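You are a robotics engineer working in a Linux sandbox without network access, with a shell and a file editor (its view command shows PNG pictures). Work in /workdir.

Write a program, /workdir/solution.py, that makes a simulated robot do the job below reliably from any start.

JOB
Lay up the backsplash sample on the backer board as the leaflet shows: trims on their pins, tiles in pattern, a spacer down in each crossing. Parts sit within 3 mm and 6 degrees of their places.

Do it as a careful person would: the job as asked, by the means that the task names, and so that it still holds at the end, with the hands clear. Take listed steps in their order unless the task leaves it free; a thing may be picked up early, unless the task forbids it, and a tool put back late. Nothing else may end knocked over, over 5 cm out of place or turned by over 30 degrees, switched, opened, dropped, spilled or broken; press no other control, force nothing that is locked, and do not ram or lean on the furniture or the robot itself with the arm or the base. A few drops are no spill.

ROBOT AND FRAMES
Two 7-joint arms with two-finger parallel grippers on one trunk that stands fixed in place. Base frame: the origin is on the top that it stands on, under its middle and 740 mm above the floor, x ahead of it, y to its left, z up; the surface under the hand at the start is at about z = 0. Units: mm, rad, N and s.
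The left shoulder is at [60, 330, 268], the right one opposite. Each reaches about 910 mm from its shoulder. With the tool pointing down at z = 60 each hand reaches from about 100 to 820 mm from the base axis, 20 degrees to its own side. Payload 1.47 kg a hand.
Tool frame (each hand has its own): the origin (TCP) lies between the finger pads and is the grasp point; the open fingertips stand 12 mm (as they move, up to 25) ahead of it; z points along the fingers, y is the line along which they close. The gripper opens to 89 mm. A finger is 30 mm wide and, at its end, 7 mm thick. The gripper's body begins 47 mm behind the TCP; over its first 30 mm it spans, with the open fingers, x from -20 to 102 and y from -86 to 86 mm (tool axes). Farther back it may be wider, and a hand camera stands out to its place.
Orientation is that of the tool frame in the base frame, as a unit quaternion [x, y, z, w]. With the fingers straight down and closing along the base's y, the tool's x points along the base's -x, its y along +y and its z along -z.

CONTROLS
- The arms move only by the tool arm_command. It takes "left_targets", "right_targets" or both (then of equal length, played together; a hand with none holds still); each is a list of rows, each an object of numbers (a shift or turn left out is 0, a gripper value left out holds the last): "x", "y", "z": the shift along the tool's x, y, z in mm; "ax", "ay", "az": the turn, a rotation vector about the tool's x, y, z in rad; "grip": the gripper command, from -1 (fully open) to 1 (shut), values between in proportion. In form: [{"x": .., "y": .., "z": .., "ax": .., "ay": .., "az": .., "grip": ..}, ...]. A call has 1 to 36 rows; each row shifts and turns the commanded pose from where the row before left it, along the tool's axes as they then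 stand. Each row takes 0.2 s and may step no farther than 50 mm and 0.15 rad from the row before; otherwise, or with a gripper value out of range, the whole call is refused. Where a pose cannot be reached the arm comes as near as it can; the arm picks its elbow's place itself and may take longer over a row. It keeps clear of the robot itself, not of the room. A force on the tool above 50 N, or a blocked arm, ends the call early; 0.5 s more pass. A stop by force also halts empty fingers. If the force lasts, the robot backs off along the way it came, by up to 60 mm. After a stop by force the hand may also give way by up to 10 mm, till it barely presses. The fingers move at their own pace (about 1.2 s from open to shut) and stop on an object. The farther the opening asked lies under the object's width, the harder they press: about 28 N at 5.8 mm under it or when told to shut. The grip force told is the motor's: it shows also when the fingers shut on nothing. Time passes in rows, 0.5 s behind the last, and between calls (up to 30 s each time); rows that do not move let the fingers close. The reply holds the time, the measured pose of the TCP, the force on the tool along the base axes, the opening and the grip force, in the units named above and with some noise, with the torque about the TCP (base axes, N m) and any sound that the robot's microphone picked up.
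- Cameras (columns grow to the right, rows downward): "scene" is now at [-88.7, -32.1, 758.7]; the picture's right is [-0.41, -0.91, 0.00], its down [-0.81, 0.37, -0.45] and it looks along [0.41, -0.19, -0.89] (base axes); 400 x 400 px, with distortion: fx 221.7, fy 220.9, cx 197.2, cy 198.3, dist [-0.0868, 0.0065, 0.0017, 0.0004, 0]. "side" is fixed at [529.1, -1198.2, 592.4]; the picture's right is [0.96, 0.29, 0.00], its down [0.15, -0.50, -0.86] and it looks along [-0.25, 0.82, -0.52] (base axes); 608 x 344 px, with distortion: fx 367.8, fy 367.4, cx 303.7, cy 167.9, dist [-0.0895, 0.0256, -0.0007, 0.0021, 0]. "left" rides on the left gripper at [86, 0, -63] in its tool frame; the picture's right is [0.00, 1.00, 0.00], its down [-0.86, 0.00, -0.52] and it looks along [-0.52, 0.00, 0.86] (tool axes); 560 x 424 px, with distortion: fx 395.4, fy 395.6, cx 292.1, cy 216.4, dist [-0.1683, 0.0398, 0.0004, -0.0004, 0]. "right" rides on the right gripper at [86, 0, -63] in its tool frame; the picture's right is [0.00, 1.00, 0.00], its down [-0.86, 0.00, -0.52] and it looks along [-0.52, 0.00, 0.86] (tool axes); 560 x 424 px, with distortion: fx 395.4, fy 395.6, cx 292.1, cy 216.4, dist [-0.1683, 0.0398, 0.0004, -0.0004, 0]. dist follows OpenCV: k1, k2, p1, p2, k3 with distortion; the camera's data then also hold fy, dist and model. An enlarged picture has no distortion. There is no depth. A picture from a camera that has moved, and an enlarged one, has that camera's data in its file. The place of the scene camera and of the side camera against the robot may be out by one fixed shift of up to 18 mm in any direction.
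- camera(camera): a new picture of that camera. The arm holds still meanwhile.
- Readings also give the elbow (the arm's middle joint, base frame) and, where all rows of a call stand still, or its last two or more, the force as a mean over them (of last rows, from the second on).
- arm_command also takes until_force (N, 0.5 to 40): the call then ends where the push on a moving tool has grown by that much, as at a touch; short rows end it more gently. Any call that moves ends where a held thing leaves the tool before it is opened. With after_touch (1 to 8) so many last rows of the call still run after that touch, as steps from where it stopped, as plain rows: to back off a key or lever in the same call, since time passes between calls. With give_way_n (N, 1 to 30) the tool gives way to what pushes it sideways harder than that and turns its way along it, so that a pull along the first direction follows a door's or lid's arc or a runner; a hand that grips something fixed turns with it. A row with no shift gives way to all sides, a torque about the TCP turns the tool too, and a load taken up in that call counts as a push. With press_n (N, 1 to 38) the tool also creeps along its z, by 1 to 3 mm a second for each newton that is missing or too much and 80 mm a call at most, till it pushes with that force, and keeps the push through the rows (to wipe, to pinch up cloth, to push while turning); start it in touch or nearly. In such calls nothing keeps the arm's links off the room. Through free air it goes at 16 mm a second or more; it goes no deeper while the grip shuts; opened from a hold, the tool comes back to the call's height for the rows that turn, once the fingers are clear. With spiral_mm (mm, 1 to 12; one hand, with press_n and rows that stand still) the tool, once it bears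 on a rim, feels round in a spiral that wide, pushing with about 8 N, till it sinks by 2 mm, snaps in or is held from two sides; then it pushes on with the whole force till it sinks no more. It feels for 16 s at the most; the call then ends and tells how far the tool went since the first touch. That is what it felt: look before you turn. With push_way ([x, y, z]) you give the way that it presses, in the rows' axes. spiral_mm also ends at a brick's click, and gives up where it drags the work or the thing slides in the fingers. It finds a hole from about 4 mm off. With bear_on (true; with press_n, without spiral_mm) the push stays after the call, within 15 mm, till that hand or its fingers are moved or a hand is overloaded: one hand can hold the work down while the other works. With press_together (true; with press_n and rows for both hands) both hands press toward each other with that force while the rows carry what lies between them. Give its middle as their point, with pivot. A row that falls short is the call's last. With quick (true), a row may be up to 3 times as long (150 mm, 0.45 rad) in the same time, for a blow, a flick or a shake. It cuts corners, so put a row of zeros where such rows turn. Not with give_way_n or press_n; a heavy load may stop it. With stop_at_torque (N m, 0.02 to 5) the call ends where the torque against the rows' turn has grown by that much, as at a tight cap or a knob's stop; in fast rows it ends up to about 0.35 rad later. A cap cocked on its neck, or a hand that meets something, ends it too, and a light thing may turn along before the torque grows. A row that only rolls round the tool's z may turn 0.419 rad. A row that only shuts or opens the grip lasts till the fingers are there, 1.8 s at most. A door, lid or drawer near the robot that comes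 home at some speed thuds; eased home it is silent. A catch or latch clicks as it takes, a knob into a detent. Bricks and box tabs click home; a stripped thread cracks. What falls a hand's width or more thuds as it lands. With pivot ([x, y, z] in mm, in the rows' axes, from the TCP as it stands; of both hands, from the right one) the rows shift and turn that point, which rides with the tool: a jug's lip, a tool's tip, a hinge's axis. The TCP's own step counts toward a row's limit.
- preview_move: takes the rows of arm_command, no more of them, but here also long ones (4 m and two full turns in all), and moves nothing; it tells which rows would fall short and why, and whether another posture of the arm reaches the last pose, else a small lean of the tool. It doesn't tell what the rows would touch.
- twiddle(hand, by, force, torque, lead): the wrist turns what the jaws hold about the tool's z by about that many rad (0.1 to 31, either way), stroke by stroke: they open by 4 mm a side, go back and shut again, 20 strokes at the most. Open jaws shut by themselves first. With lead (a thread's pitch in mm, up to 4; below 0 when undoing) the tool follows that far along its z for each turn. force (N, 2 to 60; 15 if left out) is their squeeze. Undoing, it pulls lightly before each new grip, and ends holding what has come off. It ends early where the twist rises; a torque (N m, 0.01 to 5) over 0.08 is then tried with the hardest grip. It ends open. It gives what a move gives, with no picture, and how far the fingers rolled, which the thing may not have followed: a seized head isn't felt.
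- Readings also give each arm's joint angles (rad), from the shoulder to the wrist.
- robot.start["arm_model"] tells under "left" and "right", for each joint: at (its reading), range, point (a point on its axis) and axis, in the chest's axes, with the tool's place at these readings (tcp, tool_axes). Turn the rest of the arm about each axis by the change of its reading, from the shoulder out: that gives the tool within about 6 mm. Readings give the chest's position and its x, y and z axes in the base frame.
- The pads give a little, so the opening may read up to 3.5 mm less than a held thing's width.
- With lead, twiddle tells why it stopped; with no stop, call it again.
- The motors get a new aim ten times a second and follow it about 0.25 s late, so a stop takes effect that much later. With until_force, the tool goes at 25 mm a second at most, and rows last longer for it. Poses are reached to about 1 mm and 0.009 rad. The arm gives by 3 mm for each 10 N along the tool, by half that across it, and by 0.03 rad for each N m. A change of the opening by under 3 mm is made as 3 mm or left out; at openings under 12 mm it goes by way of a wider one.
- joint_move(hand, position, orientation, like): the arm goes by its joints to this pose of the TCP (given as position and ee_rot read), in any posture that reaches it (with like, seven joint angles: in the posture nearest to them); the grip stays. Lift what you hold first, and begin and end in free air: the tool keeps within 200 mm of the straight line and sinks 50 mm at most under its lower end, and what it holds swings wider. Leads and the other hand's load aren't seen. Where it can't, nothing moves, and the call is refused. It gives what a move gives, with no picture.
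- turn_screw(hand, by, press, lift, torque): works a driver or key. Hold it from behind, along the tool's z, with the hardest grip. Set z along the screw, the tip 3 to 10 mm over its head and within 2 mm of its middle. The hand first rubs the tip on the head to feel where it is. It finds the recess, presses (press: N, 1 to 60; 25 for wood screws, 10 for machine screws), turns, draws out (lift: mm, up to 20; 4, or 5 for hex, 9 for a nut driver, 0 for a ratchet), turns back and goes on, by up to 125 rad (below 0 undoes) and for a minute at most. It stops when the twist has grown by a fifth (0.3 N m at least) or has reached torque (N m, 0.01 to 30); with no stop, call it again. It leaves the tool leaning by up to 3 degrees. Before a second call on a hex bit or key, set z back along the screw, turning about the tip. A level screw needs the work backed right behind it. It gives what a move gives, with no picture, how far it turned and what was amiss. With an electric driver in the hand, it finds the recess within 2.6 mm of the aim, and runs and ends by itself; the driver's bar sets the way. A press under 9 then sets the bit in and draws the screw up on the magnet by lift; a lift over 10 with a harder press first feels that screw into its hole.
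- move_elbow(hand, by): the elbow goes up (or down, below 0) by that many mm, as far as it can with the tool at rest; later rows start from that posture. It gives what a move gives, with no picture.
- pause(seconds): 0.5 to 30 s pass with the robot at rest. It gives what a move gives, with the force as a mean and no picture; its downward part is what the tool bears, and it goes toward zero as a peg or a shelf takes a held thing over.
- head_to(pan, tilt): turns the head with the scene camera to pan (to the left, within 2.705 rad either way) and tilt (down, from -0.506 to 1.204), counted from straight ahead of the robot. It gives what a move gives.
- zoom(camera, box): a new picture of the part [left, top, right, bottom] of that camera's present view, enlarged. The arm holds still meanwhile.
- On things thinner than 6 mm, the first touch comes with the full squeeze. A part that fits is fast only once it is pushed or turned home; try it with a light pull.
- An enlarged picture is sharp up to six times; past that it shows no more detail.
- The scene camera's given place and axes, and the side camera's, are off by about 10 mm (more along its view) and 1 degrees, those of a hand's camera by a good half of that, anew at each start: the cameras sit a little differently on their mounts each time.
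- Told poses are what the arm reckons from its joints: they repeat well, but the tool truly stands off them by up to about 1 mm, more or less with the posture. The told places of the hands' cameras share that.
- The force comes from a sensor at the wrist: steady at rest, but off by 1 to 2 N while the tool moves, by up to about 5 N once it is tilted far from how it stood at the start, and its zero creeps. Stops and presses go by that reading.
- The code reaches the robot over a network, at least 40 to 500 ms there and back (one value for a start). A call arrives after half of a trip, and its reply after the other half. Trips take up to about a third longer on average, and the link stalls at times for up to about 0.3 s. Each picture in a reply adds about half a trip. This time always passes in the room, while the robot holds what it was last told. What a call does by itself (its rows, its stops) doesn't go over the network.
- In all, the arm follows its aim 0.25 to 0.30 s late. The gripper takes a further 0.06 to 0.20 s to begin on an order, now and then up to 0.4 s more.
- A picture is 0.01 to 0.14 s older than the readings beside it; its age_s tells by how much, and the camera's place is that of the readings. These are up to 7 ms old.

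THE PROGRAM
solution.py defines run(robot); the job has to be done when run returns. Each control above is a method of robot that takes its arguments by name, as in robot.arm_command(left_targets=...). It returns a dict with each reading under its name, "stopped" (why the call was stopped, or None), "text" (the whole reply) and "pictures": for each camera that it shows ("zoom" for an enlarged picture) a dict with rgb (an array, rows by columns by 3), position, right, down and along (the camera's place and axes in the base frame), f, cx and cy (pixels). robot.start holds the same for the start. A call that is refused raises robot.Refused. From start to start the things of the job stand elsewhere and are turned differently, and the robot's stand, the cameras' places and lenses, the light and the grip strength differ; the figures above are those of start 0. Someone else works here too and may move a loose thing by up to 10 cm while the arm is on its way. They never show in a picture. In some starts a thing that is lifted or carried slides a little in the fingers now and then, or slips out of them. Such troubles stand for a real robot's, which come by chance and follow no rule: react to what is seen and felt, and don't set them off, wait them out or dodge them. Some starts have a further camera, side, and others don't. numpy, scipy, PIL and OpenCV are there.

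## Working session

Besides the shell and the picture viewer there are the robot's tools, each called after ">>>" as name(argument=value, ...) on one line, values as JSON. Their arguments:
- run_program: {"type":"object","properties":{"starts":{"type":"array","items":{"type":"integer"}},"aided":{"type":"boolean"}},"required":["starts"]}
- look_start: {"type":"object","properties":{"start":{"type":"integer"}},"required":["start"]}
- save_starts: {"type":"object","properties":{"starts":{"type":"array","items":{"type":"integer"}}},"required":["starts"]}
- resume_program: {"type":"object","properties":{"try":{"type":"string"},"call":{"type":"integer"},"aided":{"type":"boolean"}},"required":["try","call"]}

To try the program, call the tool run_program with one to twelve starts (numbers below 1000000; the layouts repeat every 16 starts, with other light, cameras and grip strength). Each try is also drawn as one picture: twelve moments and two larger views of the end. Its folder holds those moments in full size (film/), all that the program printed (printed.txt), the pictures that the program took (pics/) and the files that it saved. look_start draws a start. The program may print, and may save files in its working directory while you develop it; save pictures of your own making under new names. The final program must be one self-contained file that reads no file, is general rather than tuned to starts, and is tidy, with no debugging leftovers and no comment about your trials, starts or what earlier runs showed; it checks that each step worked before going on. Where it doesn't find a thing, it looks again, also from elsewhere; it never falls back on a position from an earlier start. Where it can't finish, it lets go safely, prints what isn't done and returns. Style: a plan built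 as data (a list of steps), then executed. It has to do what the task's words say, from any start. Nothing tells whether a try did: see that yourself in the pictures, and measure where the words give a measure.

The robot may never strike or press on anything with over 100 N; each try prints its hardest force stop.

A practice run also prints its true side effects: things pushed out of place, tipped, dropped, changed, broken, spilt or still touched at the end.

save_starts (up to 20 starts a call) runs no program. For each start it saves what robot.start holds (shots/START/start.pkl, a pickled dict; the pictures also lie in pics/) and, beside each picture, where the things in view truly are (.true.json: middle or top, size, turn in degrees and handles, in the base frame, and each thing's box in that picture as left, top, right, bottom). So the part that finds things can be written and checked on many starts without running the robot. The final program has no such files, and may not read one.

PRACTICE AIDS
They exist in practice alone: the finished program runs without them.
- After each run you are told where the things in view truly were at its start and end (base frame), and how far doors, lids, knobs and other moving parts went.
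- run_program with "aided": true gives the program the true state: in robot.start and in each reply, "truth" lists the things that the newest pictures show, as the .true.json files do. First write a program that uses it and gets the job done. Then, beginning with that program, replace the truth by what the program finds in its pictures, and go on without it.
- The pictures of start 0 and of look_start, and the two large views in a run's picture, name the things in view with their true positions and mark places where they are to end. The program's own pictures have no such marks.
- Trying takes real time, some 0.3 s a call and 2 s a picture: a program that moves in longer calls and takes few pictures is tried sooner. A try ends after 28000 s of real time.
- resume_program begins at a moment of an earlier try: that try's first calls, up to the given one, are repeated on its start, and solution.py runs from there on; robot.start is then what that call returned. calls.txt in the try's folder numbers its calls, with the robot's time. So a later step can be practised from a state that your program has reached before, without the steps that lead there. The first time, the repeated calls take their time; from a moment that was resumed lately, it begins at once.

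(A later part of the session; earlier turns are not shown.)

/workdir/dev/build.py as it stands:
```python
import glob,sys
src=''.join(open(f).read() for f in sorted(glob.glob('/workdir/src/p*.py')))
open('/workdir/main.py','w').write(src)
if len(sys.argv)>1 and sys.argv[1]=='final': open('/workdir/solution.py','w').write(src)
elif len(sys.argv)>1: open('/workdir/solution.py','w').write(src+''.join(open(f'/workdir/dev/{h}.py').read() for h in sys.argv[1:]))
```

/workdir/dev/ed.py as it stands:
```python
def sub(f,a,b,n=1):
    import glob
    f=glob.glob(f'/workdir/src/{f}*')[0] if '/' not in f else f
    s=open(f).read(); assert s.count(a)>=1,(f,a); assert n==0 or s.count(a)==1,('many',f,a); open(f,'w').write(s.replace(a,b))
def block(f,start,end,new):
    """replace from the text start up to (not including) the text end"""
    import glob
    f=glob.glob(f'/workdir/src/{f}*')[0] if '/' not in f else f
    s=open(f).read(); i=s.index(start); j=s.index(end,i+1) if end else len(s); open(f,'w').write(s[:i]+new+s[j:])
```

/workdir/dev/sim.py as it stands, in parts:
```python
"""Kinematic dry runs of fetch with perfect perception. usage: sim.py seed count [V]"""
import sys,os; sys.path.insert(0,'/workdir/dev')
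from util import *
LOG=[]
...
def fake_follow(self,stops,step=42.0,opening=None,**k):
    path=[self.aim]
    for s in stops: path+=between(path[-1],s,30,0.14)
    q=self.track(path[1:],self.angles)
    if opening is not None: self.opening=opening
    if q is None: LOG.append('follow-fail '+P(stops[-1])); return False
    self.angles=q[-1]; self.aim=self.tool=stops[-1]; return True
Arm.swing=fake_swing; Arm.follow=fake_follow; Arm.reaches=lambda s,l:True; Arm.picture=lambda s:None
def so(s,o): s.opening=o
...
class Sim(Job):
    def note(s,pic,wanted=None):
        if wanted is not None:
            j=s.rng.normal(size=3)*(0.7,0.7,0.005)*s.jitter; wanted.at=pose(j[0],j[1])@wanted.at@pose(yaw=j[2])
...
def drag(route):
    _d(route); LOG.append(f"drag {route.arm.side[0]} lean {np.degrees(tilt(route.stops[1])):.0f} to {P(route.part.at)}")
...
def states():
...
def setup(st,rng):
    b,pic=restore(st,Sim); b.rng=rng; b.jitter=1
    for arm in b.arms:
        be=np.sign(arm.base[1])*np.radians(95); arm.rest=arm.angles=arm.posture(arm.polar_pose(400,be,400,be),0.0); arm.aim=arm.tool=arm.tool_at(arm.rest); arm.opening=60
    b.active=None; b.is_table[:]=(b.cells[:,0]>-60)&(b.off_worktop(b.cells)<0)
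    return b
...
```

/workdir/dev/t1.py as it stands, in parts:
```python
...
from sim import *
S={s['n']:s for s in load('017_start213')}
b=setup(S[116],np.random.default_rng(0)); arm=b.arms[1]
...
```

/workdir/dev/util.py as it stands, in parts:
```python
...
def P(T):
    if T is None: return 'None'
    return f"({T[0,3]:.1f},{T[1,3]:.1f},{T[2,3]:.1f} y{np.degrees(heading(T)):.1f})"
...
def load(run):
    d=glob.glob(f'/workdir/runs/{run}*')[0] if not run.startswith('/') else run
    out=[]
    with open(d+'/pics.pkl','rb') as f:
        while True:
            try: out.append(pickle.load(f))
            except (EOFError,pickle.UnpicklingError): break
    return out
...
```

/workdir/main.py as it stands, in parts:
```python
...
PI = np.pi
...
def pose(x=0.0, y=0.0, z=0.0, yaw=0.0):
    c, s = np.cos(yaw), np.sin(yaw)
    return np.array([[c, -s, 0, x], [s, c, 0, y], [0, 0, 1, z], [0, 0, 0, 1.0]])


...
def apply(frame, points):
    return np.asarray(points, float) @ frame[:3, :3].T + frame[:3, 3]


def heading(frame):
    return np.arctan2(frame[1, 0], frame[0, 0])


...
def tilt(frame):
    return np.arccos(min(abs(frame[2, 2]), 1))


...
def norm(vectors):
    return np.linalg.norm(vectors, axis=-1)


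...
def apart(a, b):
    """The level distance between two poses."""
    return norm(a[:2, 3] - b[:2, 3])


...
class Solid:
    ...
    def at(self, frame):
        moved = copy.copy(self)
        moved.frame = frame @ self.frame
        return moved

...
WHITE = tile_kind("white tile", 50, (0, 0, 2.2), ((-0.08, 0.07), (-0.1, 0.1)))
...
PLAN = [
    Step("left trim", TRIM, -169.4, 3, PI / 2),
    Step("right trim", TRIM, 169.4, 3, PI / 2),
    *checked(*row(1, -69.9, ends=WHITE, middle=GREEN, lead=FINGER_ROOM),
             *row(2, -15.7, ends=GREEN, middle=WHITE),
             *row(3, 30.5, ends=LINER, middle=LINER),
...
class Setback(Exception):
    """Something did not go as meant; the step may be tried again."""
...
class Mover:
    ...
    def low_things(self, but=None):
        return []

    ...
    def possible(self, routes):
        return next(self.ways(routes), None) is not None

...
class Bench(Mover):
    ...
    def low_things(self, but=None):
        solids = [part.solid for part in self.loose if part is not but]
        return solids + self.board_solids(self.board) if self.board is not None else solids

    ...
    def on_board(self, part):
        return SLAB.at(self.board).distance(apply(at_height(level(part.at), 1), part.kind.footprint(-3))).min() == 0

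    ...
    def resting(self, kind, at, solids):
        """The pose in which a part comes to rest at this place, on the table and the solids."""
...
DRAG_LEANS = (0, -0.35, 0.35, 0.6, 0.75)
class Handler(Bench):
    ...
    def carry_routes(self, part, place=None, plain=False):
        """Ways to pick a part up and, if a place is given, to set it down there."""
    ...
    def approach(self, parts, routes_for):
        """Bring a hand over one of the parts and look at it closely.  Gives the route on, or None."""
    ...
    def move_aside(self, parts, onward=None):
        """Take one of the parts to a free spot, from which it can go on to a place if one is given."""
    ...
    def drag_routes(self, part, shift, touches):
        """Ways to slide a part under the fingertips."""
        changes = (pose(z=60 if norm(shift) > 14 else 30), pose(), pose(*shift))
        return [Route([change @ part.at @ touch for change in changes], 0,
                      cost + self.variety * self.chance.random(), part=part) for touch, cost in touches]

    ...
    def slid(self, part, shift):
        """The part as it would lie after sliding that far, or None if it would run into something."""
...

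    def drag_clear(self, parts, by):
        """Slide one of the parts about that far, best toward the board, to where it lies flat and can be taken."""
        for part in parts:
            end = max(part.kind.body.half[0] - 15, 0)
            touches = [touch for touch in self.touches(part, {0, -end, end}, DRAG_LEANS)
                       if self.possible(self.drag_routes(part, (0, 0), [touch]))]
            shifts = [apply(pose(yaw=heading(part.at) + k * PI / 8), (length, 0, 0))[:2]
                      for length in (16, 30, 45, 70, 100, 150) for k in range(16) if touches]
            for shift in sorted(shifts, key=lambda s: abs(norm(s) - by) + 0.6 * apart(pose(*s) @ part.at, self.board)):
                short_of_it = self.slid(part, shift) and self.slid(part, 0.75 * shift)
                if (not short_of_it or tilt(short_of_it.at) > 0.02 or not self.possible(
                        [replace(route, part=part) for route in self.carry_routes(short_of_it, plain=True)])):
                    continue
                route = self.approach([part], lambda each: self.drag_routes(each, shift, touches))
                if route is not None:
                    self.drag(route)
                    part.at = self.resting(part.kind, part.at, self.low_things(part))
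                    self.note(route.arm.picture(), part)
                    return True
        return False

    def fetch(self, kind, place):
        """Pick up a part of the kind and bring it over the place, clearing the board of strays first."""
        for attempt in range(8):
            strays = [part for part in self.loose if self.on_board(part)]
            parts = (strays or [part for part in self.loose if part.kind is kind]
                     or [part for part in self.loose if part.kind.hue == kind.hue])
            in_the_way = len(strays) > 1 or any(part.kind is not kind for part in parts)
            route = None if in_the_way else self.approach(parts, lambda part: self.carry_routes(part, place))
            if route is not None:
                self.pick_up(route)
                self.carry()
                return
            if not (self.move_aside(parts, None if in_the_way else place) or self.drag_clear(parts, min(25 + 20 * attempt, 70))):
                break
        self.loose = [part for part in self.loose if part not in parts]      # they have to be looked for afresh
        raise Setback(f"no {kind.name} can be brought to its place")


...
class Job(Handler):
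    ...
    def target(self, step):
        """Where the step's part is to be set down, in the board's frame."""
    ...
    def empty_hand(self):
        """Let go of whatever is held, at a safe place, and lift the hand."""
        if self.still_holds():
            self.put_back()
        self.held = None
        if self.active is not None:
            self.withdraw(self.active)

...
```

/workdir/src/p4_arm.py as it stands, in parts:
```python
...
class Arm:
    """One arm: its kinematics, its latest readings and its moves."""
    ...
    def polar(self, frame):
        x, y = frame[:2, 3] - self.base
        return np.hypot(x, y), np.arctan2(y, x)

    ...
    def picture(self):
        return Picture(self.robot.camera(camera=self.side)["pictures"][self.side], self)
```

```bash
cd /workdir && export OMP_NUM_THREADS=1 && cat > /tmp/t2.py <<'EOF'
import sys; sys.path.insert(0,'/workdir/dev')
from sim import *
S={s['n']:s for s in load('017_start213')}
b=setup(S[116],np.random.default_rng(0)); arm=b.arms[1]
b.loose=[p for p in b.loose if not b.on_board(p)]
part=[p for p in b.loose if p.at[0,3]>850][0]
touches=[t for t in b.touches(part,{0,-37,37},DRAG_LEANS) if b.possible(b.drag_routes(part,(0,0),[t]))]
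print([(P(part.at@t),round(c,1)) for t,c in touches])
for length in (70,100,150,200):
  for k in range(16):
    shift=apply(pose(yaw=heading(part.at)+k*PI/8),(length,0,0))[:2]
    s=b.slid(part,shift); s2=s and b.slid(part,.75*shift)
    if not s2: print(shift,'blocked'); continue
    print(shift,P(s.at),b.possible([replace(r,part=part) for r in b.carry_routes(s2,plain=True)]),b.possible(b.drag_routes(part,shift,touches)))
EOF
python3 /tmp/t2.py
```

```text
[('(891.1,-224.1,36.8 y-19.7)', 6.5), ('(890.6,-226.5,36.8 y-4.7)', 6.5), ('(897.7,-260.5,36.8 y-19.7)', 11.1), ('(884.5,-187.7,36.8 y-19.7)', 11.1), ('(883.9,-190.1,36.8 y-4.7)', 11.1)]
[-12.54  68.87] (887.4,-158.4,0.0 y100.3) False True
[-37.94  58.82] (862.0,-168.4,0.0 y100.3) False True
[-57.57  39.83] (842.4,-187.4,0.0 y100.3) False True
[-68.42  14.77] (831.6,-212.5,0.0 y100.3) False True
[-68.87 -12.54] (831.1,-239.8,0.0 y100.3) False True
[-58.82 -37.94] (841.2,-265.2,0.0 y100.3) False True
[-39.83 -57.57] (860.2,-284.8,0.0 y100.3) False True
[-14.77 -68.42] (885.2,-295.7,0.0 y100.3) False True
[ 12.54 -68.87] (912.5,-296.1,0.0 y100.3) False True
[ 37.94 -58.82] (937.9,-286.1,0.0 y100.3) False False
[ 57.57 -39.83] (957.5,-267.1,0.0 y100.3) False False
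[ 68.42 -14.77] (968.4,-242.0,0.0 y100.3) False False
[68.87 12.54] (968.8,-214.7,0.0 y100.3) False False
[58.82 37.94] (958.8,-189.3,0.0 y100.3) False False
[39.83 57.57] (939.8,-169.7,0.0 y100.3) False False
[14.77 68.42] (914.7,-158.8,0.0 y100.3) False False
[-17.92  98.38] blocked
[-54.2   84.04] blocked
[-82.24  56.9 ] blocked
[-97.75  21.09] (802.2,-206.2,0.0 y100.3) False True
[-98.38 -17.92] (801.6,-245.2,0.0 y100.3) False True
[-84.04 -54.2 ] (815.9,-281.5,0.0 y100.3) False True
[-56.9  -82.24] (843.1,-309.5,0.0 y100.3) False False
[-21.09 -97.75] (878.9,-325.0,0.0 y100.3) False False
[ 17.92 -98.38] (917.9,-325.6,0.0 y100.3) False True
[ 54.2  -84.04] (954.2,-311.3,0.0 y100.3) False False
[ 82.24 -56.9 ] (982.2,-284.1,0.0 y100.3) False False
[ 97.75 -21.09] (997.7,-248.3,0.0 y100.3) False False
[98.38 17.92] (998.4,-209.3,0.0 y100.3) False False
[84.04 54.2 ] (984.0,-173.0,0.0 y100.3) False False
[56.9  82.24] (956.9,-145.0,0.0 y100.3) False False
[21.09 97.75] (921.1,-129.5,0.0 y100.3) False False
[-26.88 147.57] blocked
[-81.31 126.05] blocked
[-123.35   85.34] blocked
[-146.62   31.64] blocked
[-147.57  -26.88] (752.4,-254.1,0.0 y100.3) False True
[-126.05  -81.31] (773.9,-308.6,0.0 y100.3) False False
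[ -85.34 -123.35] (814.6,-350.6,0.0 y100.3) False False
[ -31.64 -146.62] (868.3,-373.9,0.0 y100.3) False False
[  26.88 -147.57] (926.9,-374.8,0.0 y100.3) False False
[  81.31 -126.05] (981.3,-353.3,0.0 y100.3) False False
[123.35 -85.34] (1023.3,-312.6,0.0 y100.3) False False
[146.62 -31.64] (1046.6,-258.9,0.0 y100.3) False False
[147.57  26.88] (1047.6,-200.4,0.0 y100.3) False False
[126.05  81.31] (1026.0,-145.9,0.0 y100.3) False False
[ 85.34 123.35] (985.3,-103.9,0.0 y100.3) False False
[ 31.64 146.62] (931.6,-80.6,0.0 y100.3) False False
[-35.84 196.76] blocked
[-108.41  168.07] blocked
[-164.47  113.79] blocked
[-195.5    42.19] blocked
[-196.76  -35.84] (703.2,-263.1,0.0 y100.3) True False
[-168.07 -108.41] (731.9,-335.7,0.0 y100.3) False False
[-113.79 -164.47] (786.2,-391.7,0.0 y100.3) False False
[ -42.19 -195.5 ] (857.8,-422.7,0.0 y100.3) False False
[  35.84 -196.76] (935.8,-424.0,0.0 y100.3) False False
[ 108.41 -168.07] (1008.4,-395.3,0.0 y100.3) False False
[ 164.47 -113.79] (1064.5,-341.0,0.0 y100.3) False False
[195.5  -42.19] (1095.5,-269.4,0.0 y100.3) False False
[196.76  35.84] (1096.7,-191.4,0.0 y100.3) False False
[168.07 108.41] (1068.1,-118.8,0.0 y100.3) False False
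[113.79 164.47] (1013.8,-62.8,0.0 y100.3) False False
[ 42.19 195.5 ] (942.2,-31.7,0.0 y100.3) False False
```

```bash
cd /workdir && export OMP_NUM_THREADS=1 && cat > /tmp/e.py <<'EOF'
import sys; sys.path.insert(0,'/workdir/dev')
from ed import *
block('p7',"    def drag_clear(self","    def fetch(",
'''    def useful_shifts(self, part, by):
        """Slides of about that length after which a part can be taken, then such as bring it nearer the board."""
        shifts = [apply(pose(yaw=heading(part.at) + k * PI / 8), (length, 0, 0))[:2]
                  for length in (16, 30, 45, 70, 100, 150) for k in range(16)]
        nearer = []
        for shift in sorted(shifts, key=lambda s: abs(norm(s) - by) + 0.6 * apart(pose(*s) @ part.at, self.board)):
            short_of_it = self.slid(part, shift) and self.slid(part, 0.75 * shift)
            if not short_of_it or tilt(short_of_it.at) > 0.02:
                continue
            if self.possible([replace(route, part=part) for route in self.carry_routes(short_of_it, plain=True)]):
                yield shift
            elif apart(short_of_it.at, self.board) < apart(part.at, self.board) - 45:
                nearer.append(shift)
        yield from nearer

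    def drag_clear(self, parts, by):
        """Slide one of the parts to where it is easier to take."""
        for part in parts:
            end = max(part.kind.body.half[0] - 15, 0)
            touches = [touch for touch in self.touches(part, {0, -end, end}, DRAG_LEANS)
                       if self.possible(self.drag_routes(part, (0, 0), [touch]))]
            for shift in self.useful_shifts(part, by) if touches else ():
                route = self.approach([part], lambda each, shift=shift: self.drag_routes(each, shift, touches))
                if route is not None:
                    self.drag(route)
                    part.at = self.resting(part.kind, part.at, self.low_things(part))
                    self.note(route.arm.picture(), part)
                    return True
        return False

''')
sub('p7','''            if not (self.move_aside(parts, None if in_the_way else place) or self.drag_clear(parts, min(25 + 20 * attempt, 70))):
''','''            if not (self.move_aside(parts, None if in_the_way else place)
                    or self.drag_clear(parts, min(25 + 20 * attempt, 70))):
''')
sub('/workdir/dev/sim.py',"Arm.swing=fake_swing;","def fake_go(self,*stops,**k):\n    if not fake_follow(self,stops,**k): raise Setback('go')\nArm.go=fake_go; Arm.swing=fake_swing;")
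EOF
python3 /tmp/e.py && python3 dev/build.py && python3 /tmp/t1.py | tail -2
```

```text
['drag r lean 43 to (842.5,-187.5,-0.0 y100.5)'] 3.750814199447632
['drag r lean 20 to (724.9,-126.4,-0.0 y44.6)', 'pick r (722.4,-127.0,24.1 y44.3)'] 1.3758485317230225
```

```bash
cd /workdir && export OMP_NUM_THREADS=1 && cat > /tmp/t3.py <<'EOF'
import sys; sys.path.insert(0,'/workdir/dev')
from sim import *
import traceback
S={s['n']:s for s in load('017_start213')}
for seed in range(3):
    b=setup(S[116],np.random.default_rng(seed)); arm=b.arms[1]
    b.loose=[p for p in b.loose if not b.on_board(p)]; keep=list(b.loose)
    for k in range(3):
        t=time.time(); LOG.clear()
        try: b.fetch(WHITE,b.board@b.target(PLAN[12])); print('ok',LOG,time.time()-t); break
        except Setback as e: print(e,LOG,time.time()-t); b.loose=list(keep); b.empty_hand()
EOF
python3 /tmp/t3.py
```

```text
no white tile can be brought to its place ['drag r lean 43 to (842.5,-187.5,-0.0 y100.5)'] 3.6314399242401123
no white tile can be brought to its place [] 1.7482800483703613
no white tile can be brought to its place [] 1.7431988716125488
ok ['drag r lean 43 to (842.7,-186.8,-0.0 y100.4)', 'drag r lean 34 to (715.6,-267.6,0.0 y100.6)', 'pick r (715.3,-267.7,24.1 y-79.3)'] 3.4232664108276367
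ok ['drag r lean 43 to (842.5,-187.8,0.0 y100.2)', 'drag r lean 34 to (714.9,-267.7,-0.0 y100.6)', 'pick r (714.2,-267.6,24.1 y-79.3)'] 3.338714599609375
```

```bash
cd /workdir && export OMP_NUM_THREADS=1 && cat > /tmp/e.py <<'EOF'
import sys; sys.path.insert(0,'/workdir/dev')
from ed import *
sub('p7','''then such as bring it nearer the board."""
''','''then such as bring it nearer."""
        def remoteness(at):
            return apart(at, self.board) + max(min(arm.polar(at)[0] for arm in self.arms), 600)

''')
sub('p7',"abs(norm(s) - by) + 0.6 * apart(pose(*s) @ part.at, self.board)):","abs(norm(s) - by) + 0.6 * remoteness(pose(*s) @ part.at)):")
sub('p7',"elif apart(short_of_it.at, self.board) < apart(part.at, self.board) - 45:","elif remoteness(short_of_it.at) < remoteness(part.at) - 45:")
sub('/tmp/t3.py','range(3):\n    b=','range(8):\n    b=')
EOF
python3 /tmp/e.py && python3 dev/build.py && python3 /tmp/t3.py; cp /tmp/t3.py dev/t3.py; rm /tmp/states.pkl; python3 -c "
import sys; sys.path.insert(0,'dev')
from sim import *
print(sorted(states()))"
```

```text
ok ['drag r lean 43 to (802.3,-206.2,0.0 y100.5)', 'drag r lean 20 to (705.0,-224.4,-0.0 y100.4)', 'pick r (702.5,-225.0,24.1 y-79.9)'] 3.0302679538726807
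ok ['drag r lean 43 to (802.5,-205.6,-0.0 y100.4)', 'drag r lean 20 to (702.9,-222.8,0.0 y100.6)', 'pick r (702.6,-222.9,24.1 y-79.3)'] 3.0232009887695312
ok ['drag r lean 43 to (802.4,-206.5,-0.0 y100.2)', 'drag r lean 20 to (702.1,-223.0,-0.0 y100.6)', 'pick r (701.5,-222.9,24.1 y-79.3)'] 3.0318288803100586
ok ['drag r lean 43 to (803.7,-207.9,-0.0 y100.4)', 'drag r lean 20 to (655.2,-176.9,0.0 y100.1)', 'pick r (657.3,-177.2,24.1 y-80.3)'] 3.019019842147827
ok ['drag r lean 43 to (801.8,-206.3,0.0 y100.8)', 'drag r lean 20 to (703.6,-226.1,-0.0 y100.3)', 'pick r (704.0,-225.5,24.1 y-79.6)'] 3.0868782997131348
ok ['drag r lean 43 to (801.7,-207.1,0.0 y100.3)', 'drag r lean 20 to (703.2,-224.7,0.0 y100.5)', 'pick r (703.7,-223.4,24.1 y-79.8)'] 2.980597734451294
ok ['drag r lean 43 to (803.0,-204.9,0.0 y99.6)', 'drag r lean 20 to (704.8,-220.5,-0.0 y100.1)', 'pick r (704.6,-220.1,24.1 y-80.4)'] 2.9718306064605713
ok ['drag r lean 43 to (802.2,-205.9,0.0 y100.2)', 'drag r lean 20 to (703.2,-222.6,0.0 y99.8)', 'pick r (702.8,-222.9,24.1 y-80.1)'] 2.989968776702881
[0, 1, 2, 4, 5, 6, 7, 8, 9, 10, 11, 12, 13, 14, 15]
```

```bash
cd /workdir && python3 dev/build.py hook job
```

```text
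(no output)
```

>>> run_program(starts=[209,210,212,213,221,223])

```text
start 209: the program ran to its end; ended at 1100 s after 853 calls; force stops 0; side effects: none; picture: runs/020_start209/film.png
truly, at the start (base frame, mm): backer board middle [312.0, -190.0, 11.0], turned -90.0 degrees; edge trim middle [309.0, -580.0, 6.0], turned -84.0 degrees; edge trim middle [320.0, -622.0, 6.0], turned -90.0 degrees; wall tile middle [70.0, -163.0, 5.0], turned -163.0 degrees; wall tile middle [506.0, 255.0, 5.0], turned 63.0 degrees; wall tile middle [165.0, 197.0, 5.0], turned 170.0 degrees; wall tile middle [539.0, 67.0, 5.0], turned 173.0 degrees; wall tile middle [179.0, 289.0, 5.0], turned -168.0 degrees; wall tile middle [327.0, 265.0, 5.0], turned -60.0 degrees; liner tile middle [424.0, -492.0, 5.0], turned 106.0 degrees; liner tile middle [358.0, -672.0, 5.0], turned -10.0 degrees; liner tile middle [235.0, -478.0, 5.0], turned 109.0 degrees; wall tile middle [152.0, 95.0, 5.0], turned 171.0 degrees; wall tile middle [290.0, 68.0, 5.0], turned -109.0 degrees; wall tile middle [144.0, -56.0, 5.0], turned -92.0 degrees; cross spacer middle [472.0, -61.0, 14.0], turned -164.0 degrees
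truly, at the end (base frame, mm): backer board middle [312.0, -190.0, 11.0], turned -90.0 degrees; edge trim middle [315.0, -21.0, 19.0], turned -90.0 degrees; edge trim middle [315.0, -360.0, 19.0], turned -90.0 degrees; wall tile middle [242.0, -299.0, 17.0], turned -90.0 degrees; wall tile middle [389.0, -190.0, 17.0], turned 90.0 degrees; wall tile middle [389.0, -82.0, 17.0], turned 90.0 degrees; wall tile middle [297.0, -299.0, 17.0], turned 90.0 degrees; wall tile middle [390.0, -299.0, 17.0], turned -90.0 degrees; wall tile middle [297.0, -82.0, 17.0], turned -90.0 degrees; liner tile middle [343.0, -82.0, 17.0], turned 90.0 degrees; liner tile middle [344.0, -299.0, 17.0], turned -90.0 degrees; liner tile middle [343.0, -191.0, 17.0], turned 90.0 degrees; wall tile middle [297.0, -191.0, 17.0], turned 90.0 degrees; wall tile middle [241.0, -191.0, 17.0], turned -90.0 degrees; wall tile middle [243.0, -82.0, 17.0], turned -90.0 degrees; cross spacer middle [269.0, -246.0, 27.0], turned 180.0 degrees
The sample is laid up.
1099.8 190 cpu 55 setbacks 2

start 210: the program ran to its end; ended at 955 s after 713 calls; force stops 0; side effects: none; picture: runs/020_start210/film.png
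truly, at the start (base frame, mm): backer board middle [307.0, -209.0, 11.0], turned -91.0 degrees; edge trim middle [340.0, -569.0, 6.0], turned -89.0 degrees; edge trim middle [269.0, -608.0, 6.0], turned 90.0 degrees; wall tile middle [245.0, -479.0, 5.0], turned -120.0 degrees; wall tile middle [448.0, 200.0, 5.0], turned -88.0 degrees; wall tile middle [298.0, 203.0, 5.0], turned -100.0 degrees; wall tile middle [563.0, 295.0, 5.0], turned 73.0 degrees; wall tile middle [279.0, 91.0, 5.0], turned 7.0 degrees; wall tile middle [375.0, 217.0, 5.0], turned -88.0 degrees; liner tile middle [462.0, -505.0, 5.0], turned 18.0 degrees; liner tile middle [355.0, -472.0, 5.0], turned -96.0 degrees; liner tile middle [107.0, -457.0, 5.0], turned -94.0 degrees; wall tile middle [191.0, 261.0, 5.0], turned -68.0 degrees; wall tile middle [412.0, 68.0, 5.0], turned -64.0 degrees; wall tile middle [140.0, -22.0, 5.0], turned 89.0 degrees; cross spacer middle [472.0, -41.0, 14.0], turned -98.0 degrees
truly, at the end (base frame, mm): backer board middle [307.0, -209.0, 11.0], turned -91.0 degrees; edge trim middle [313.0, -39.0, 19.0], turned -91.0 degrees; edge trim middle [307.0, -378.0, 19.0], turned 89.0 degrees; wall tile middle [235.0, -316.0, 17.0], turned -91.0 degrees; wall tile middle [290.0, -317.0, 17.0], turned -91.0 degrees; wall tile middle [291.0, -209.0, 17.0], turned -91.0 degrees; wall tile middle [384.0, -211.0, 17.0], turned 89.0 degrees; wall tile middle [385.0, -102.0, 17.0], turned 89.0 degrees; wall tile middle [293.0, -101.0, 17.0], turned -91.0 degrees; liner tile middle [336.0, -318.0, 17.0], turned 89.0 degrees; liner tile middle [339.0, -101.0, 17.0], turned -91.0 degrees; liner tile middle [337.0, -210.0, 17.0], turned -91.0 degrees; wall tile middle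 [382.0, -319.0, 17.0], turned 89.0 degrees; wall tile middle [237.0, -207.0, 17.0], turned -91.0 degrees; wall tile middle [239.0, -99.0, 17.0], turned 89.0 degrees; cross spacer middle [265.0, -154.0, 27.0], turned -94.0 degrees
The sample is laid up.
955.1 164 cpu 41 setbacks 2

start 212: the program ran to its end; ended at 876 s after 708 calls; force stops 0; side effects: none; picture: runs/020_start212/film.png
truly, at the start (base frame, mm): backer board middle [312.0, -290.0, 11.0], turned -90.0 degrees; edge trim middle [223.0, -714.0, 6.0], turned -93.0 degrees; edge trim middle [261.0, -773.0, 6.0], turned 100.0 degrees; wall tile middle [154.0, -538.0, 5.0], turned -19.0 degrees; wall tile middle [112.0, -5.0, 5.0], turned -66.0 degrees; wall tile middle [300.0, 180.0, 5.0], turned 83.0 degrees; wall tile middle [452.0, -27.0, 5.0], turned -99.0 degrees; wall tile middle [241.0, -19.0, 5.0], turned -110.0 degrees; wall tile middle [460.0, 181.0, 5.0], turned -143.0 degrees; liner tile middle [478.0, -621.0, 5.0], turned -68.0 degrees; liner tile middle [356.0, -581.0, 5.0], turned -89.0 degrees; liner tile middle [255.0, -585.0, 5.0], turned -101.0 degrees; wall tile middle [168.0, 135.0, 5.0], turned 55.0 degrees; wall tile middle [335.0, -2.0, 5.0], turned -91.0 degrees; wall tile middle [97.0, -158.0, 5.0], turned -39.0 degrees; cross spacer middle [537.0, 6.0, 14.0], turned 108.0 degrees
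truly, at the end (base frame, mm): backer board middle [312.0, -290.0, 11.0], turned -90.0 degrees; edge trim middle [316.0, -120.0, 19.0], turned -90.0 degrees; edge trim middle [316.0, -459.0, 19.0], turned 90.0 degrees; wall tile middle [242.0, -399.0, 17.0], turned -89.0 degrees; wall tile middle [297.0, -398.0, 17.0], turned -90.0 degrees; wall tile middle [297.0, -290.0, 17.0], turned 90.0 degrees; wall tile middle [241.0, -290.0, 17.0], turned -90.0 degrees; wall tile middle [243.0, -182.0, 17.0], turned -90.0 degrees; wall tile middle [389.0, -290.0, 17.0], turned -90.0 degrees; liner tile middle [343.0, -290.0, 17.0], turned -90.0 degrees; liner tile middle [342.0, -181.0, 17.0], turned -90.0 degrees; liner tile middle [343.0, -398.0, 17.0], turned -90.0 degrees; wall tile middle [389.0, -181.0, 17.0], turned 90.0 degrees; wall tile middle [297.0, -182.0, 17.0], turned -90.0 degrees; wall tile middle [389.0, -398.0, 17.0], turned -90.0 degrees; cross spacer middle [362.0, -235.0, 27.0], turned 88.0 degrees
The sample is laid up.
876.1 167 cpu 36 setbacks 3

start 213: the program ran to its end; ended at 810 s after 640 calls; force stops 0; side effects: none; picture: runs/020_start213/film.png
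truly, at the start (base frame, mm): backer board middle [422.0, -7.0, 11.0], turned -179.0 degrees; edge trim middle [38.0, -215.0, 6.0], turned -64.0 degrees; edge trim middle [-4.0, 173.0, 6.0], turned -34.0 degrees; wall tile middle [413.0, 208.0, 5.0], turned 32.0 degrees; wall tile middle [732.0, -273.0, 5.0], turned -169.0 degrees; wall tile middle [900.0, -227.0, 5.0], turned -79.0 degrees; wall tile middle [680.0, -159.0, 5.0], turned -177.0 degrees; wall tile middle [683.0, 36.0, 5.0], turned -86.0 degrees; wall tile middle [817.0, -91.0, 5.0], turned -135.0 degrees; liner tile middle [115.0, -2.0, 5.0], turned -174.0 degrees; liner tile middle [94.0, -81.0, 5.0], turned 164.0 degrees; liner tile middle [166.0, 134.0, 5.0], turned 180.0 degrees; wall tile middle [744.0, 234.0, 5.0], turned 151.0 degrees; wall tile middle [687.0, -71.0, 5.0], turned -165.0 degrees; wall tile middle [789.0, 85.0, 5.0], turned -10.0 degrees; cross spacer middle [589.0, -170.0, 14.0], turned -179.0 degrees
truly, at the end (base frame, mm): backer board middle [422.0, -7.0, 11.0], turned -179.0 degrees; edge trim middle [591.0, -7.0, 19.0], turned 1.0 degrees; edge trim middle [252.0, -13.0, 19.0], turned 1.0 degrees; wall tile middle [529.0, 65.0, 17.0], turned 1.0 degrees; wall tile middle [313.0, 7.0, 17.0], turned -179.0 degrees; wall tile middle [900.0, -227.0, 5.0], turned -79.0 degrees; wall tile middle [420.0, 63.0, 17.0], turned -179.0 degrees; wall tile middle [312.0, 61.0, 17.0], turned 1.0 degrees; wall tile middle [817.0, -91.0, 5.0], turned -135.0 degrees; liner tile middle [531.0, -36.0, 17.0], turned 1.0 degrees; liner tile middle [314.0, -40.0, 17.0], turned -179.0 degrees; liner tile middle [423.0, -38.0, 17.0], turned -179.0 degrees; wall tile middle [421.0, 8.0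, 17.0], turned -179.0 degrees; wall tile middle [529.0, 10.0, 17.0], turned -179.0 degrees; wall tile middle [532.0, -82.0, 17.0], turned -179.0 degrees; cross spacer middle [589.0, -170.0, 14.0], turned -179.0 degrees
Stopped: the white tile is not where it was.
Not done: right white tile of row 4; middle green tile of row 4; left spacer over row 1; right spacer over row 1; left spacer over row 2; right spacer over row 2; left spacer over row 3; right spacer over row 3
809.9 156 cpu 66 setbacks 11

start 221: the program ran to its end; ended at 887 s after 736 calls; force stops 0; side effects: none; picture: runs/020_start221/film.png
truly, at the start (base frame, mm): backer board middle [312.0, -290.0, 11.0], turned -90.0 degrees; edge trim middle [327.0, -679.0, 6.0], turned -90.0 degrees; edge trim middle [284.0, -750.0, 6.0], turned -82.0 degrees; wall tile middle [112.0, -186.0, 5.0], turned -58.0 degrees; wall tile middle [401.0, 138.0, 5.0], turned 24.0 degrees; wall tile middle [259.0, 168.0, 5.0], turned -165.0 degrees; wall tile middle [573.0, 40.0, 5.0], turned -6.0 degrees; wall tile middle [281.0, 25.0, 5.0], turned -71.0 degrees; wall tile middle [583.0, 150.0, 5.0], turned 176.0 degrees; liner tile middle [447.0, -571.0, 5.0], turned -107.0 degrees; liner tile middle [366.0, -572.0, 5.0], turned -72.0 degrees; liner tile middle [225.0, -592.0, 5.0], turned -102.0 degrees; wall tile middle [140.0, 149.0, 5.0], turned -66.0 degrees; wall tile middle [425.0, -26.0, 5.0], turned -97.0 degrees; wall tile middle [151.0, -48.0, 5.0], turned -88.0 degrees; cross spacer middle [559.0, -44.0, 14.0], turned 47.0 degrees
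truly, at the end (base frame, mm): backer board middle [312.0, -290.0, 11.0], turned -90.0 degrees; edge trim middle [316.0, -121.0, 19.0], turned -90.0 degrees; edge trim middle [315.0, -459.0, 19.0], turned -90.0 degrees; wall tile middle [391.0, -182.0, 17.0], turned -89.0 degrees; wall tile middle [297.0, -181.0, 17.0], turned 90.0 degrees; wall tile middle [389.0, -399.0, 17.0], turned -90.0 degrees; wall tile middle [296.0, -399.0, 17.0], turned -90.0 degrees; wall tile middle [242.0, -181.0, 17.0], turned -90.0 degrees; wall tile middle [390.0, -290.0, 17.0], turned 90.0 degrees; liner tile middle [343.0, -398.0, 17.0], turned -90.0 degrees; liner tile middle [343.0, -182.0, 17.0], turned -90.0 degrees; liner tile middle [343.0, -290.0, 17.0], turned -90.0 degrees; wall tile middle [297.0, -290.0, 17.0], turned -90.0 degrees; wall tile middle [242.0, -290.0, 17.0], turned -90.0 degrees; wall tile middle [242.0, -398.0, 17.0], turned -90.0 degrees; cross spacer middle [363.0, -237.0, 27.0], turned 90.0 degrees
The sample is laid up.
886.5 166 cpu 41 setbacks 2

start 223: the program ran to its end; ended at 1237 s after 760 calls; force stops 0; side effects: none; picture: runs/020_start223/film.png
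truly, at the start (base frame, mm): backer board middle [311.0, -292.0, 11.0], turned -89.0 degrees; edge trim middle [257.0, -736.0, 6.0], turned 90.0 degrees; edge trim middle [419.0, -672.0, 6.0], turned -93.0 degrees; wall tile middle [98.0, -559.0, 5.0], turned 149.0 degrees; wall tile middle [580.0, 160.0, 5.0], turned 103.0 degrees; wall tile middle [296.0, 84.0, 5.0], turned -98.0 degrees; wall tile middle [462.0, 11.0, 5.0], turned -92.0 degrees; wall tile middle [82.0, -214.0, 5.0], turned -162.0 degrees; wall tile middle [374.0, 157.0, 5.0], turned -91.0 degrees; liner tile middle [487.0, -540.0, 5.0], turned -11.0 degrees; liner tile middle [309.0, -563.0, 5.0], turned -80.0 degrees; liner tile middle [78.0, -436.0, 5.0], turned 162.0 degrees; wall tile middle [167.0, 127.0, 5.0], turned -83.0 degrees; wall tile middle [387.0, 5.0, 5.0], turned -86.0 degrees; wall tile middle [152.0, -14.0, 5.0], turned 39.0 degrees; cross spacer middle [455.0, 157.0, 14.0], turned -152.0 degrees
truly, at the end (base frame, mm): backer board middle [311.0, -292.0, 11.0], turned -89.0 degrees; edge trim middle [315.0, -461.0, 19.0], turned 91.0 degrees; edge trim middle [312.0, -123.0, 19.0], turned -90.0 degrees; wall tile middle [242.0, -401.0, 17.0], turned 91.0 degrees; wall tile middle [388.0, -291.0, 17.0], turned 90.0 degrees; wall tile middle [295.0, -293.0, 17.0], turned -89.0 degrees; wall tile middle [295.0, -184.0, 17.0], turned -90.0 degrees; wall tile middle [389.0, -400.0, 17.0], turned 91.0 degrees; wall tile middle [296.0, -401.0, 17.0], turned -89.0 degrees; liner tile middle [343.0, -400.0, 17.0], turned 91.0 degrees; liner tile middle [340.0, -184.0, 17.0], turned -89.0 degrees; liner tile middle [341.0, -292.0, 17.0], turned 91.0 degrees; wall tile middle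 [387.0, -183.0, 17.0], turned -89.0 degrees; wall tile middle [241.0, -294.0, 17.0], turned -89.0 degrees; wall tile middle [240.0, -185.0, 17.0], turned 91.0 degrees; cross spacer middle [361.0, -346.0, 27.0], turned -178.0 degrees
The sample is laid up.
1237.0 172 cpu 40 setbacks 1
```

```bash
cd /workdir; grep -a "=====\|SETBACK\|DOUBT\|drag \|PREVIEW\|ODD" runs/020_start213/log.txt | tail -32 | cut -c1-200; for r in 209 210 212 221 223; do echo $r; grep -a "SETBACK\|PREVIEW\|ODD" runs/020_start$r/log.txt | cut -c1-150; done
```

```text
[ 374.9 c277] lay ===== left green tile of row 2: (-108.0,-16.7,12.0 y0.7) misfit 0.97 [cpu 0.78]
[ 414.6 c313] drag green tile [-0.5   1.46] (312.4,9.4,48.6 y0.2)
[ 420.5 c321] drag green tile [-0.39  1.36] (312.5,9.3,48.6 y0.6)
[ 425.2 c327] lay ===== right green tile of row 2: (108.5,-16.0,12.0 y0.0) misfit 0.44 [cpu 0.99]
[ 472.9 c367] lay ===== middle white tile of row 2: (0.8,-15.2,12.0 y0.3) misfit 0.93 [cpu 1.12]
[ 487.0 c379] SETBACK the left hand did not get where it was sent
[ 492.3 c384] doubtful_steps DOUBT [] [cpu 0.51]
[ 524.7 c415] lay ===== left blue liner of row 3: (-108.9,30.5,12.0 y-0.6) misfit 0.69 [cpu 0.96]
[ 556.6 c445] lay ===== right blue liner of row 3: (107.9,30.7,12.0 y-0.1) misfit 0.34 [cpu 0.55]
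[ 587.1 c477] lay ===== middle blue liner of row 3: (-0.9,30.6,12.0 y0.2) misfit 0.90 [cpu 0.66]
[ 594.8 c484] drag white tile [ 98.35 -18.11] (789.1,85.8,38.5 y-9.7 tilt0.0,-20.1)
[ 633.5 c519] drag white tile [1.17 0.55] (531.7,-80.8,48.6 y-179.2)
[ 638.3 c525] lay ===== left white tile of row 4: (-109.1,76.4,12.0 y-0.2) misfit 0.91 [cpu 1.81]
[ 654.7 c534] SETBACK the white tile is not where it was
[ 664.5 c541] doubtful_steps DOUBT [] [cpu 0.98]
[ 671.2 c545] SETBACK the white tile is not where it was
[ 683.0 c554] doubtful_steps DOUBT [] [cpu 2.27]
[ 690.3 c558] SETBACK the white tile is not where it was
[ 699.5 c565] doubtful_steps DOUBT [] [cpu 0.98]
[ 706.1 c569] SETBACK the white tile is not where it was
[ 715.0 c576] doubtful_steps DOUBT [] [cpu 1.04]
[ 721.5 c580] SETBACK the white tile is not where it was
[ 732.6 c589] doubtful_steps DOUBT [] [cpu 2.29]
[ 739.9 c593] SETBACK the white tile is not where it was
[ 749.1 c600] doubtful_steps DOUBT [] [cpu 1.05]
[ 755.5 c604] SETBACK the white tile is not where it was
[ 764.9 c611] doubtful_steps DOUBT [] [cpu 0.93]
[ 771.1 c615] SETBACK the white tile is not where it was
[ 780.3 c622] doubtful_steps DOUBT [] [cpu 0.94]
[ 786.6 c626] SETBACK the white tile is not where it was
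[ 795.4 c633] doubtful_steps DOUBT [] [cpu 0.94]
[ 802.0 c637] SETBACK the white tile is not where it was
209
[  86.0 c52] measure ODD #17 fallen spacer (468.1,-219.6,0.0 y-159.6) [cpu 0.25]
[  86.0 c52] measure ODD #17 fallen spacer (491.9,-174.7,0.0 y150.6) [cpu 0.28]
[  99.9 c54] measure ODD #18 fallen spacer (468.9,-97.5,0.0 y60.9) [cpu 0.26]
[ 143.6 c77] measure ODD #24 blue liner (358.2,-673.5,-1.6 y168.9 tilt-3.8,-1.1) [cpu 0.18]
[ 715.2 c580] SETBACK the left hand did not get where it was sent
[ 759.6 c602] SETBACK the left hand did not get where it was sent
[ 770.5 c606] measure ODD #136 white tile (445.9,-54.8,25.3 y113.5 tilt-3.1,1.3) [cpu 0.27]
[ 796.3 c620] measure ODD #140 white tile (445.3,-54.7,26.4 y113.3 tilt-2.7,2.1) [cpu 0.30]
[ 799.2 c624] measure ODD #141 white tile (445.0,-54.8,26.1 y113.3 tilt-2.2,1.5) [cpu 0.29]
210
[  83.7 c47] measure ODD #11 fallen spacer (468.7,-38.2,0.0 y-65.1) [cpu 0.27]
[ 127.4 c70] SETBACK the right hand did not get where it was sent
[ 480.8 c380] SETBACK no blue liner can be brought to its place
[ 489.0 c387] measure ODD #94 fallen spacer (108.9,-224.0,0.0 y-24.0) [cpu 0.24]
212
[ 238.8 c168] SETBACK the green tile is not where it was
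[ 252.1 c178] measure ODD #44 fallen spacer (530.8,7.0,0.0 y-16.0) [cpu 0.27]
[ 609.5 c498] SETBACK a finger met something on its way down
[ 621.6 c506] measure ODD #115 white tile (399.2,-399.7,12.0 y-88.8) [cpu 0.02]
[ 623.7 c508] measure ODD #116 white tile (399.6,-398.3,12.0 y-88.9) [cpu 0.02]
[ 820.4 c665] SETBACK no spacer can be brought to its place
221
[ 524.1 c424] SETBACK a finger met something on its way down
[ 535.2 c432] measure ODD #103 fallen spacer (469.2,-436.0,0.0 y-37.0) [cpu 0.26]
[ 848.7 c707] SETBACK the fallen spacer is not where it was
223
[ 141.0 c63] measure ODD #20 fallen spacer (462.1,-337.4,0.0 y140.4) [cpu 0.29]
[ 737.0 c448] SETBACK the right hand did not get where it was sent
[ 740.4 c451] measure ODD #104 blue liner (244.8,-458.8,21.6 y130.6 tilt-0.2,0.5) [cpu 0.27]
[ 743.5 c453] measure ODD #105 blue liner (245.8,-457.9,23.4 y130.6) [cpu 0.25]
[ 747.0 c455] measure ODD #106 fallen spacer (481.8,-101.4,0.0 y-136.1) [cpu 0.30]
[ 754.2 c458] measure ODD #107 blue liner (244.8,-454.0,22.7 y130.5 tilt-2.3,-0.5) [cpu 0.27]
[ 757.3 c461] measure ODD #108 blue liner (244.6,-453.7,23.2 y130.6 tilt0.7,1.0) [cpu 0.28]
```

View /workdir/runs/020_start221/film.png

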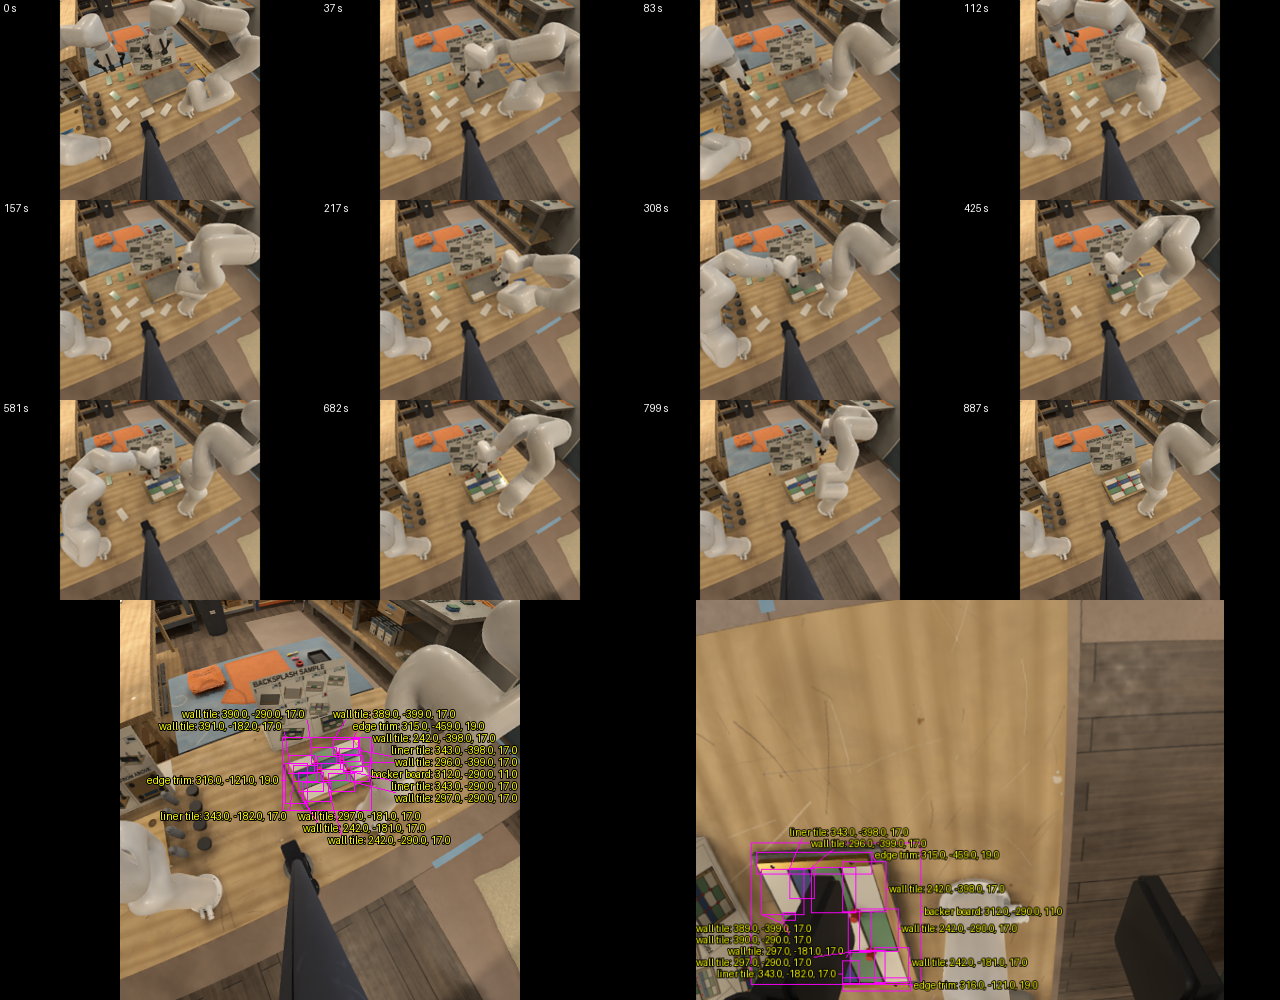

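```bash
cd /workdir && V=1 W=220 dev/L 020_start213 638 672; cat dev/show.py
```

```text
[ 638.3 c524] . arm_c l 1 (546.8,-81.1,78.4 y-179.5) w 0.0 F [-0.6, -0.1, 0.2] 
[ 638.3 c524] enter 3 routes -> left cost 0.0 (546.6,-81.2,78.0 y-179.2)
[ 638.3 c525] picture #117 left
[ 638.3 c525] fit_board #117 hits 187/210 pin84 d [ 0.11 -1.04 0.74 -0.08 -0.05 0.06]
[ 638.3 c525] gauge #117 white tile (-109.1,76.4,12.0 y-0.2) 84/84 pin19
[ 638.3 c525] finish ----- left white tile of row 4
[ 638.3 c525] lay ===== left white tile of row 4: (-109.1,76.4,12.0 y-0.2) misfit 0.91 [cpu 1.81]
[ 638.3 c525] enter 32 routes -> NONE
[ 638.3 c525] move_aside -> False
[ 641.0 c526] . arm_c l 1 (546.5,-81.1,100.2 y-179.5) w 0.0 F [0.0, -0.4, 0.0] 
[ 642.7 c527] . joint l 0 (464.5,-12.2,370.9 y-179.4 tilt0.1,0.5) w 0.0 F [-0.2, -0.5, 0.1] dq 0.01 
[ 645.5 c528] . joint l 0 (489.7,527.6,346.5 y-44.7 tilt-2.6,11.2) w 0.0 F [-0.2, -0.4, -0.1] dq 0.04 
[ 648.2 c529] . joint l 0 (26.0,728.7,399.9 y94.8) w 0.0 F [0.0, -0.1, 0.3] dq 0.02 
[ 650.2 c530] . joint r 0 (398.9,-651.2,391.7 y-57.4 tilt-0.7,-0.1) w 0.0 F [0.4, 0.5, 0.3] dq 0.06 
[ 652.7 c531] . joint r 0 (585.3,-264.4,370.3 y-19.3) w 0.0 F [0.2, 0.5, 0.4] dq 0.01 
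[ 654.7 c532] . joint r 0 (892.1,-225.1,96.8 y-19.3 tilt-0.2,-42.7) w 0.0 F [0.0, 1.1, -0.7] dq 0.02 
[ 654.7 c533] enter 5 routes -> right cost 6.5 (892.4,-223.9,96.8 y-19.5 tilt0.0,-43.0) (892.4,-223.9,36.8 y-19.5 tilt0.0,-43.0) (794.5,-203.1,36.8 y-19.5 tilt0.0,-43.0)
[ 654.7 c534] picture #118 right
[ 654.7 c534] SETBACK the white tile is not where it was
[ 657.9 c535] . arm_c r 1 (892.6,-223.8,97.6 y-19.4 tilt-0.1,-43.1) w 88.8 F [-0.1, 1.3, -0.5] 
[ 659.9 c536] . joint r 0 (738.4,-335.0,200.2 y-89.8) w 88.8 F [0.3, 0.4, 0.3] dq 0.01 
[ 659.9 c536] enter 231 routes -> right cost -12.0 (738.8,-335.1,200.0 y-90.0)
[ 659.9 c537] picture #119 right
[ 659.9 c537] note #119 green:1 white:1 blue :0 trim:0 space:5
[ 662.4 c538] . joint r 0 (423.4,-24.0,170.4 y-90.0) w 88.8 F [0.2, 0.4, 0.9] dq 0.04 
[ 662.4 c538] enter 250 routes -> right cost -12.0 (423.5,-24.4,170.0 y-90.0)
[ 662.4 c539] picture #120 right
[ 662.4 c539] fit_board #120 hits 495/640 pin238 d [ 0.53 -1.29 -0.58 -0.44 0.04 0.01]
[ 662.4 c539] note #120 green:1 white:1 blue :0 trim:0 space:5
[ 664.5 c540] . arm_c r 4 (346.9,45.7,169.8 y-59.9) w 88.8 F [0.1, 0.1, 0.6] 
[ 664.5 c540] enter 250 routes -> right cost -12.0 (346.8,45.3,170.0 y-60.0)
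[ 664.5 c541] picture #121 right
[ 664.5 c541] fit_board #121 hits 313/348 pin141 d [-0.8 1.1 -0.27 0.74 0. 0.03]
[ 664.5 c541] note #121 green:1 white:1 blue :0 trim:0 space:5
[ 664.5 c541] doubtful_steps DOUBT []
[ 664.5 c541] enter 32 routes -> NONE
[ 664.5 c541] move_aside -> False
[ 668.8 c542] . arm_c r 1 (346.8,45.1,169.8 y-60.1) w 0.0 F [0.4, 0.3, 0.4] 
[ 671.2 c543] . joint r 0 (890.4,-223.5,96.5 y-19.2 tilt-0.1,-42.8) w 0.0 F [-0.2, 1.4, -0.9] dq 0.02 
[ 671.2 c544] enter 5 routes -> right cost 6.5 (890.2,-223.0,96.8 y-19.4 tilt-0.0,-43.0) (890.2,-223.0,36.8 y-19.4 tilt-0.0,-43.0) (792.4,-202.4,36.8 y-19.4 tilt-0.0,-43.0)
[ 671.2 c545] picture #122 right
[ 671.2 c545] SETBACK the white tile is not where it was
import sys; sys.path.insert(0,'/workdir/dev')
from util import *
# usage: show.py run:n run:n ... ; draws known loose parts
ims=[];lab=[];C={}
for a in sys.argv[1:]:
    run,n=a.split(':'); run=run if '_' in run else glob.glob(f'/workdir/runs/*_start{run}')[-1].split('/')[-1]
    if run not in C: C[run]={s['n']:s for s in load(run)}
    for k in n.split(','):
        b,pic=restore(C[run][int(k)]); nxt=C[run].get(int(k)+1,C[run][int(k)]); K={x.name:x for x in (*KINDS,FALLEN)}
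        items=[(K[nm].body.at(at),(255,0,255)) for nm,at,_ in nxt['loose']]+[(s,(0,255,255)) for s in b.tall[2:]]
        ims.append(draw(pic,items)); lab.append(f'{run[-3:]} #{k}')
sheet(ims,cols=min(3,len(ims)),out='/tmp/v.png',labels=lab)
```

```bash
cd /workdir && export OMP_NUM_THREADS=1 && python3 dev/show.py 020_start213:118,119,122
```

```text
(no output)
```

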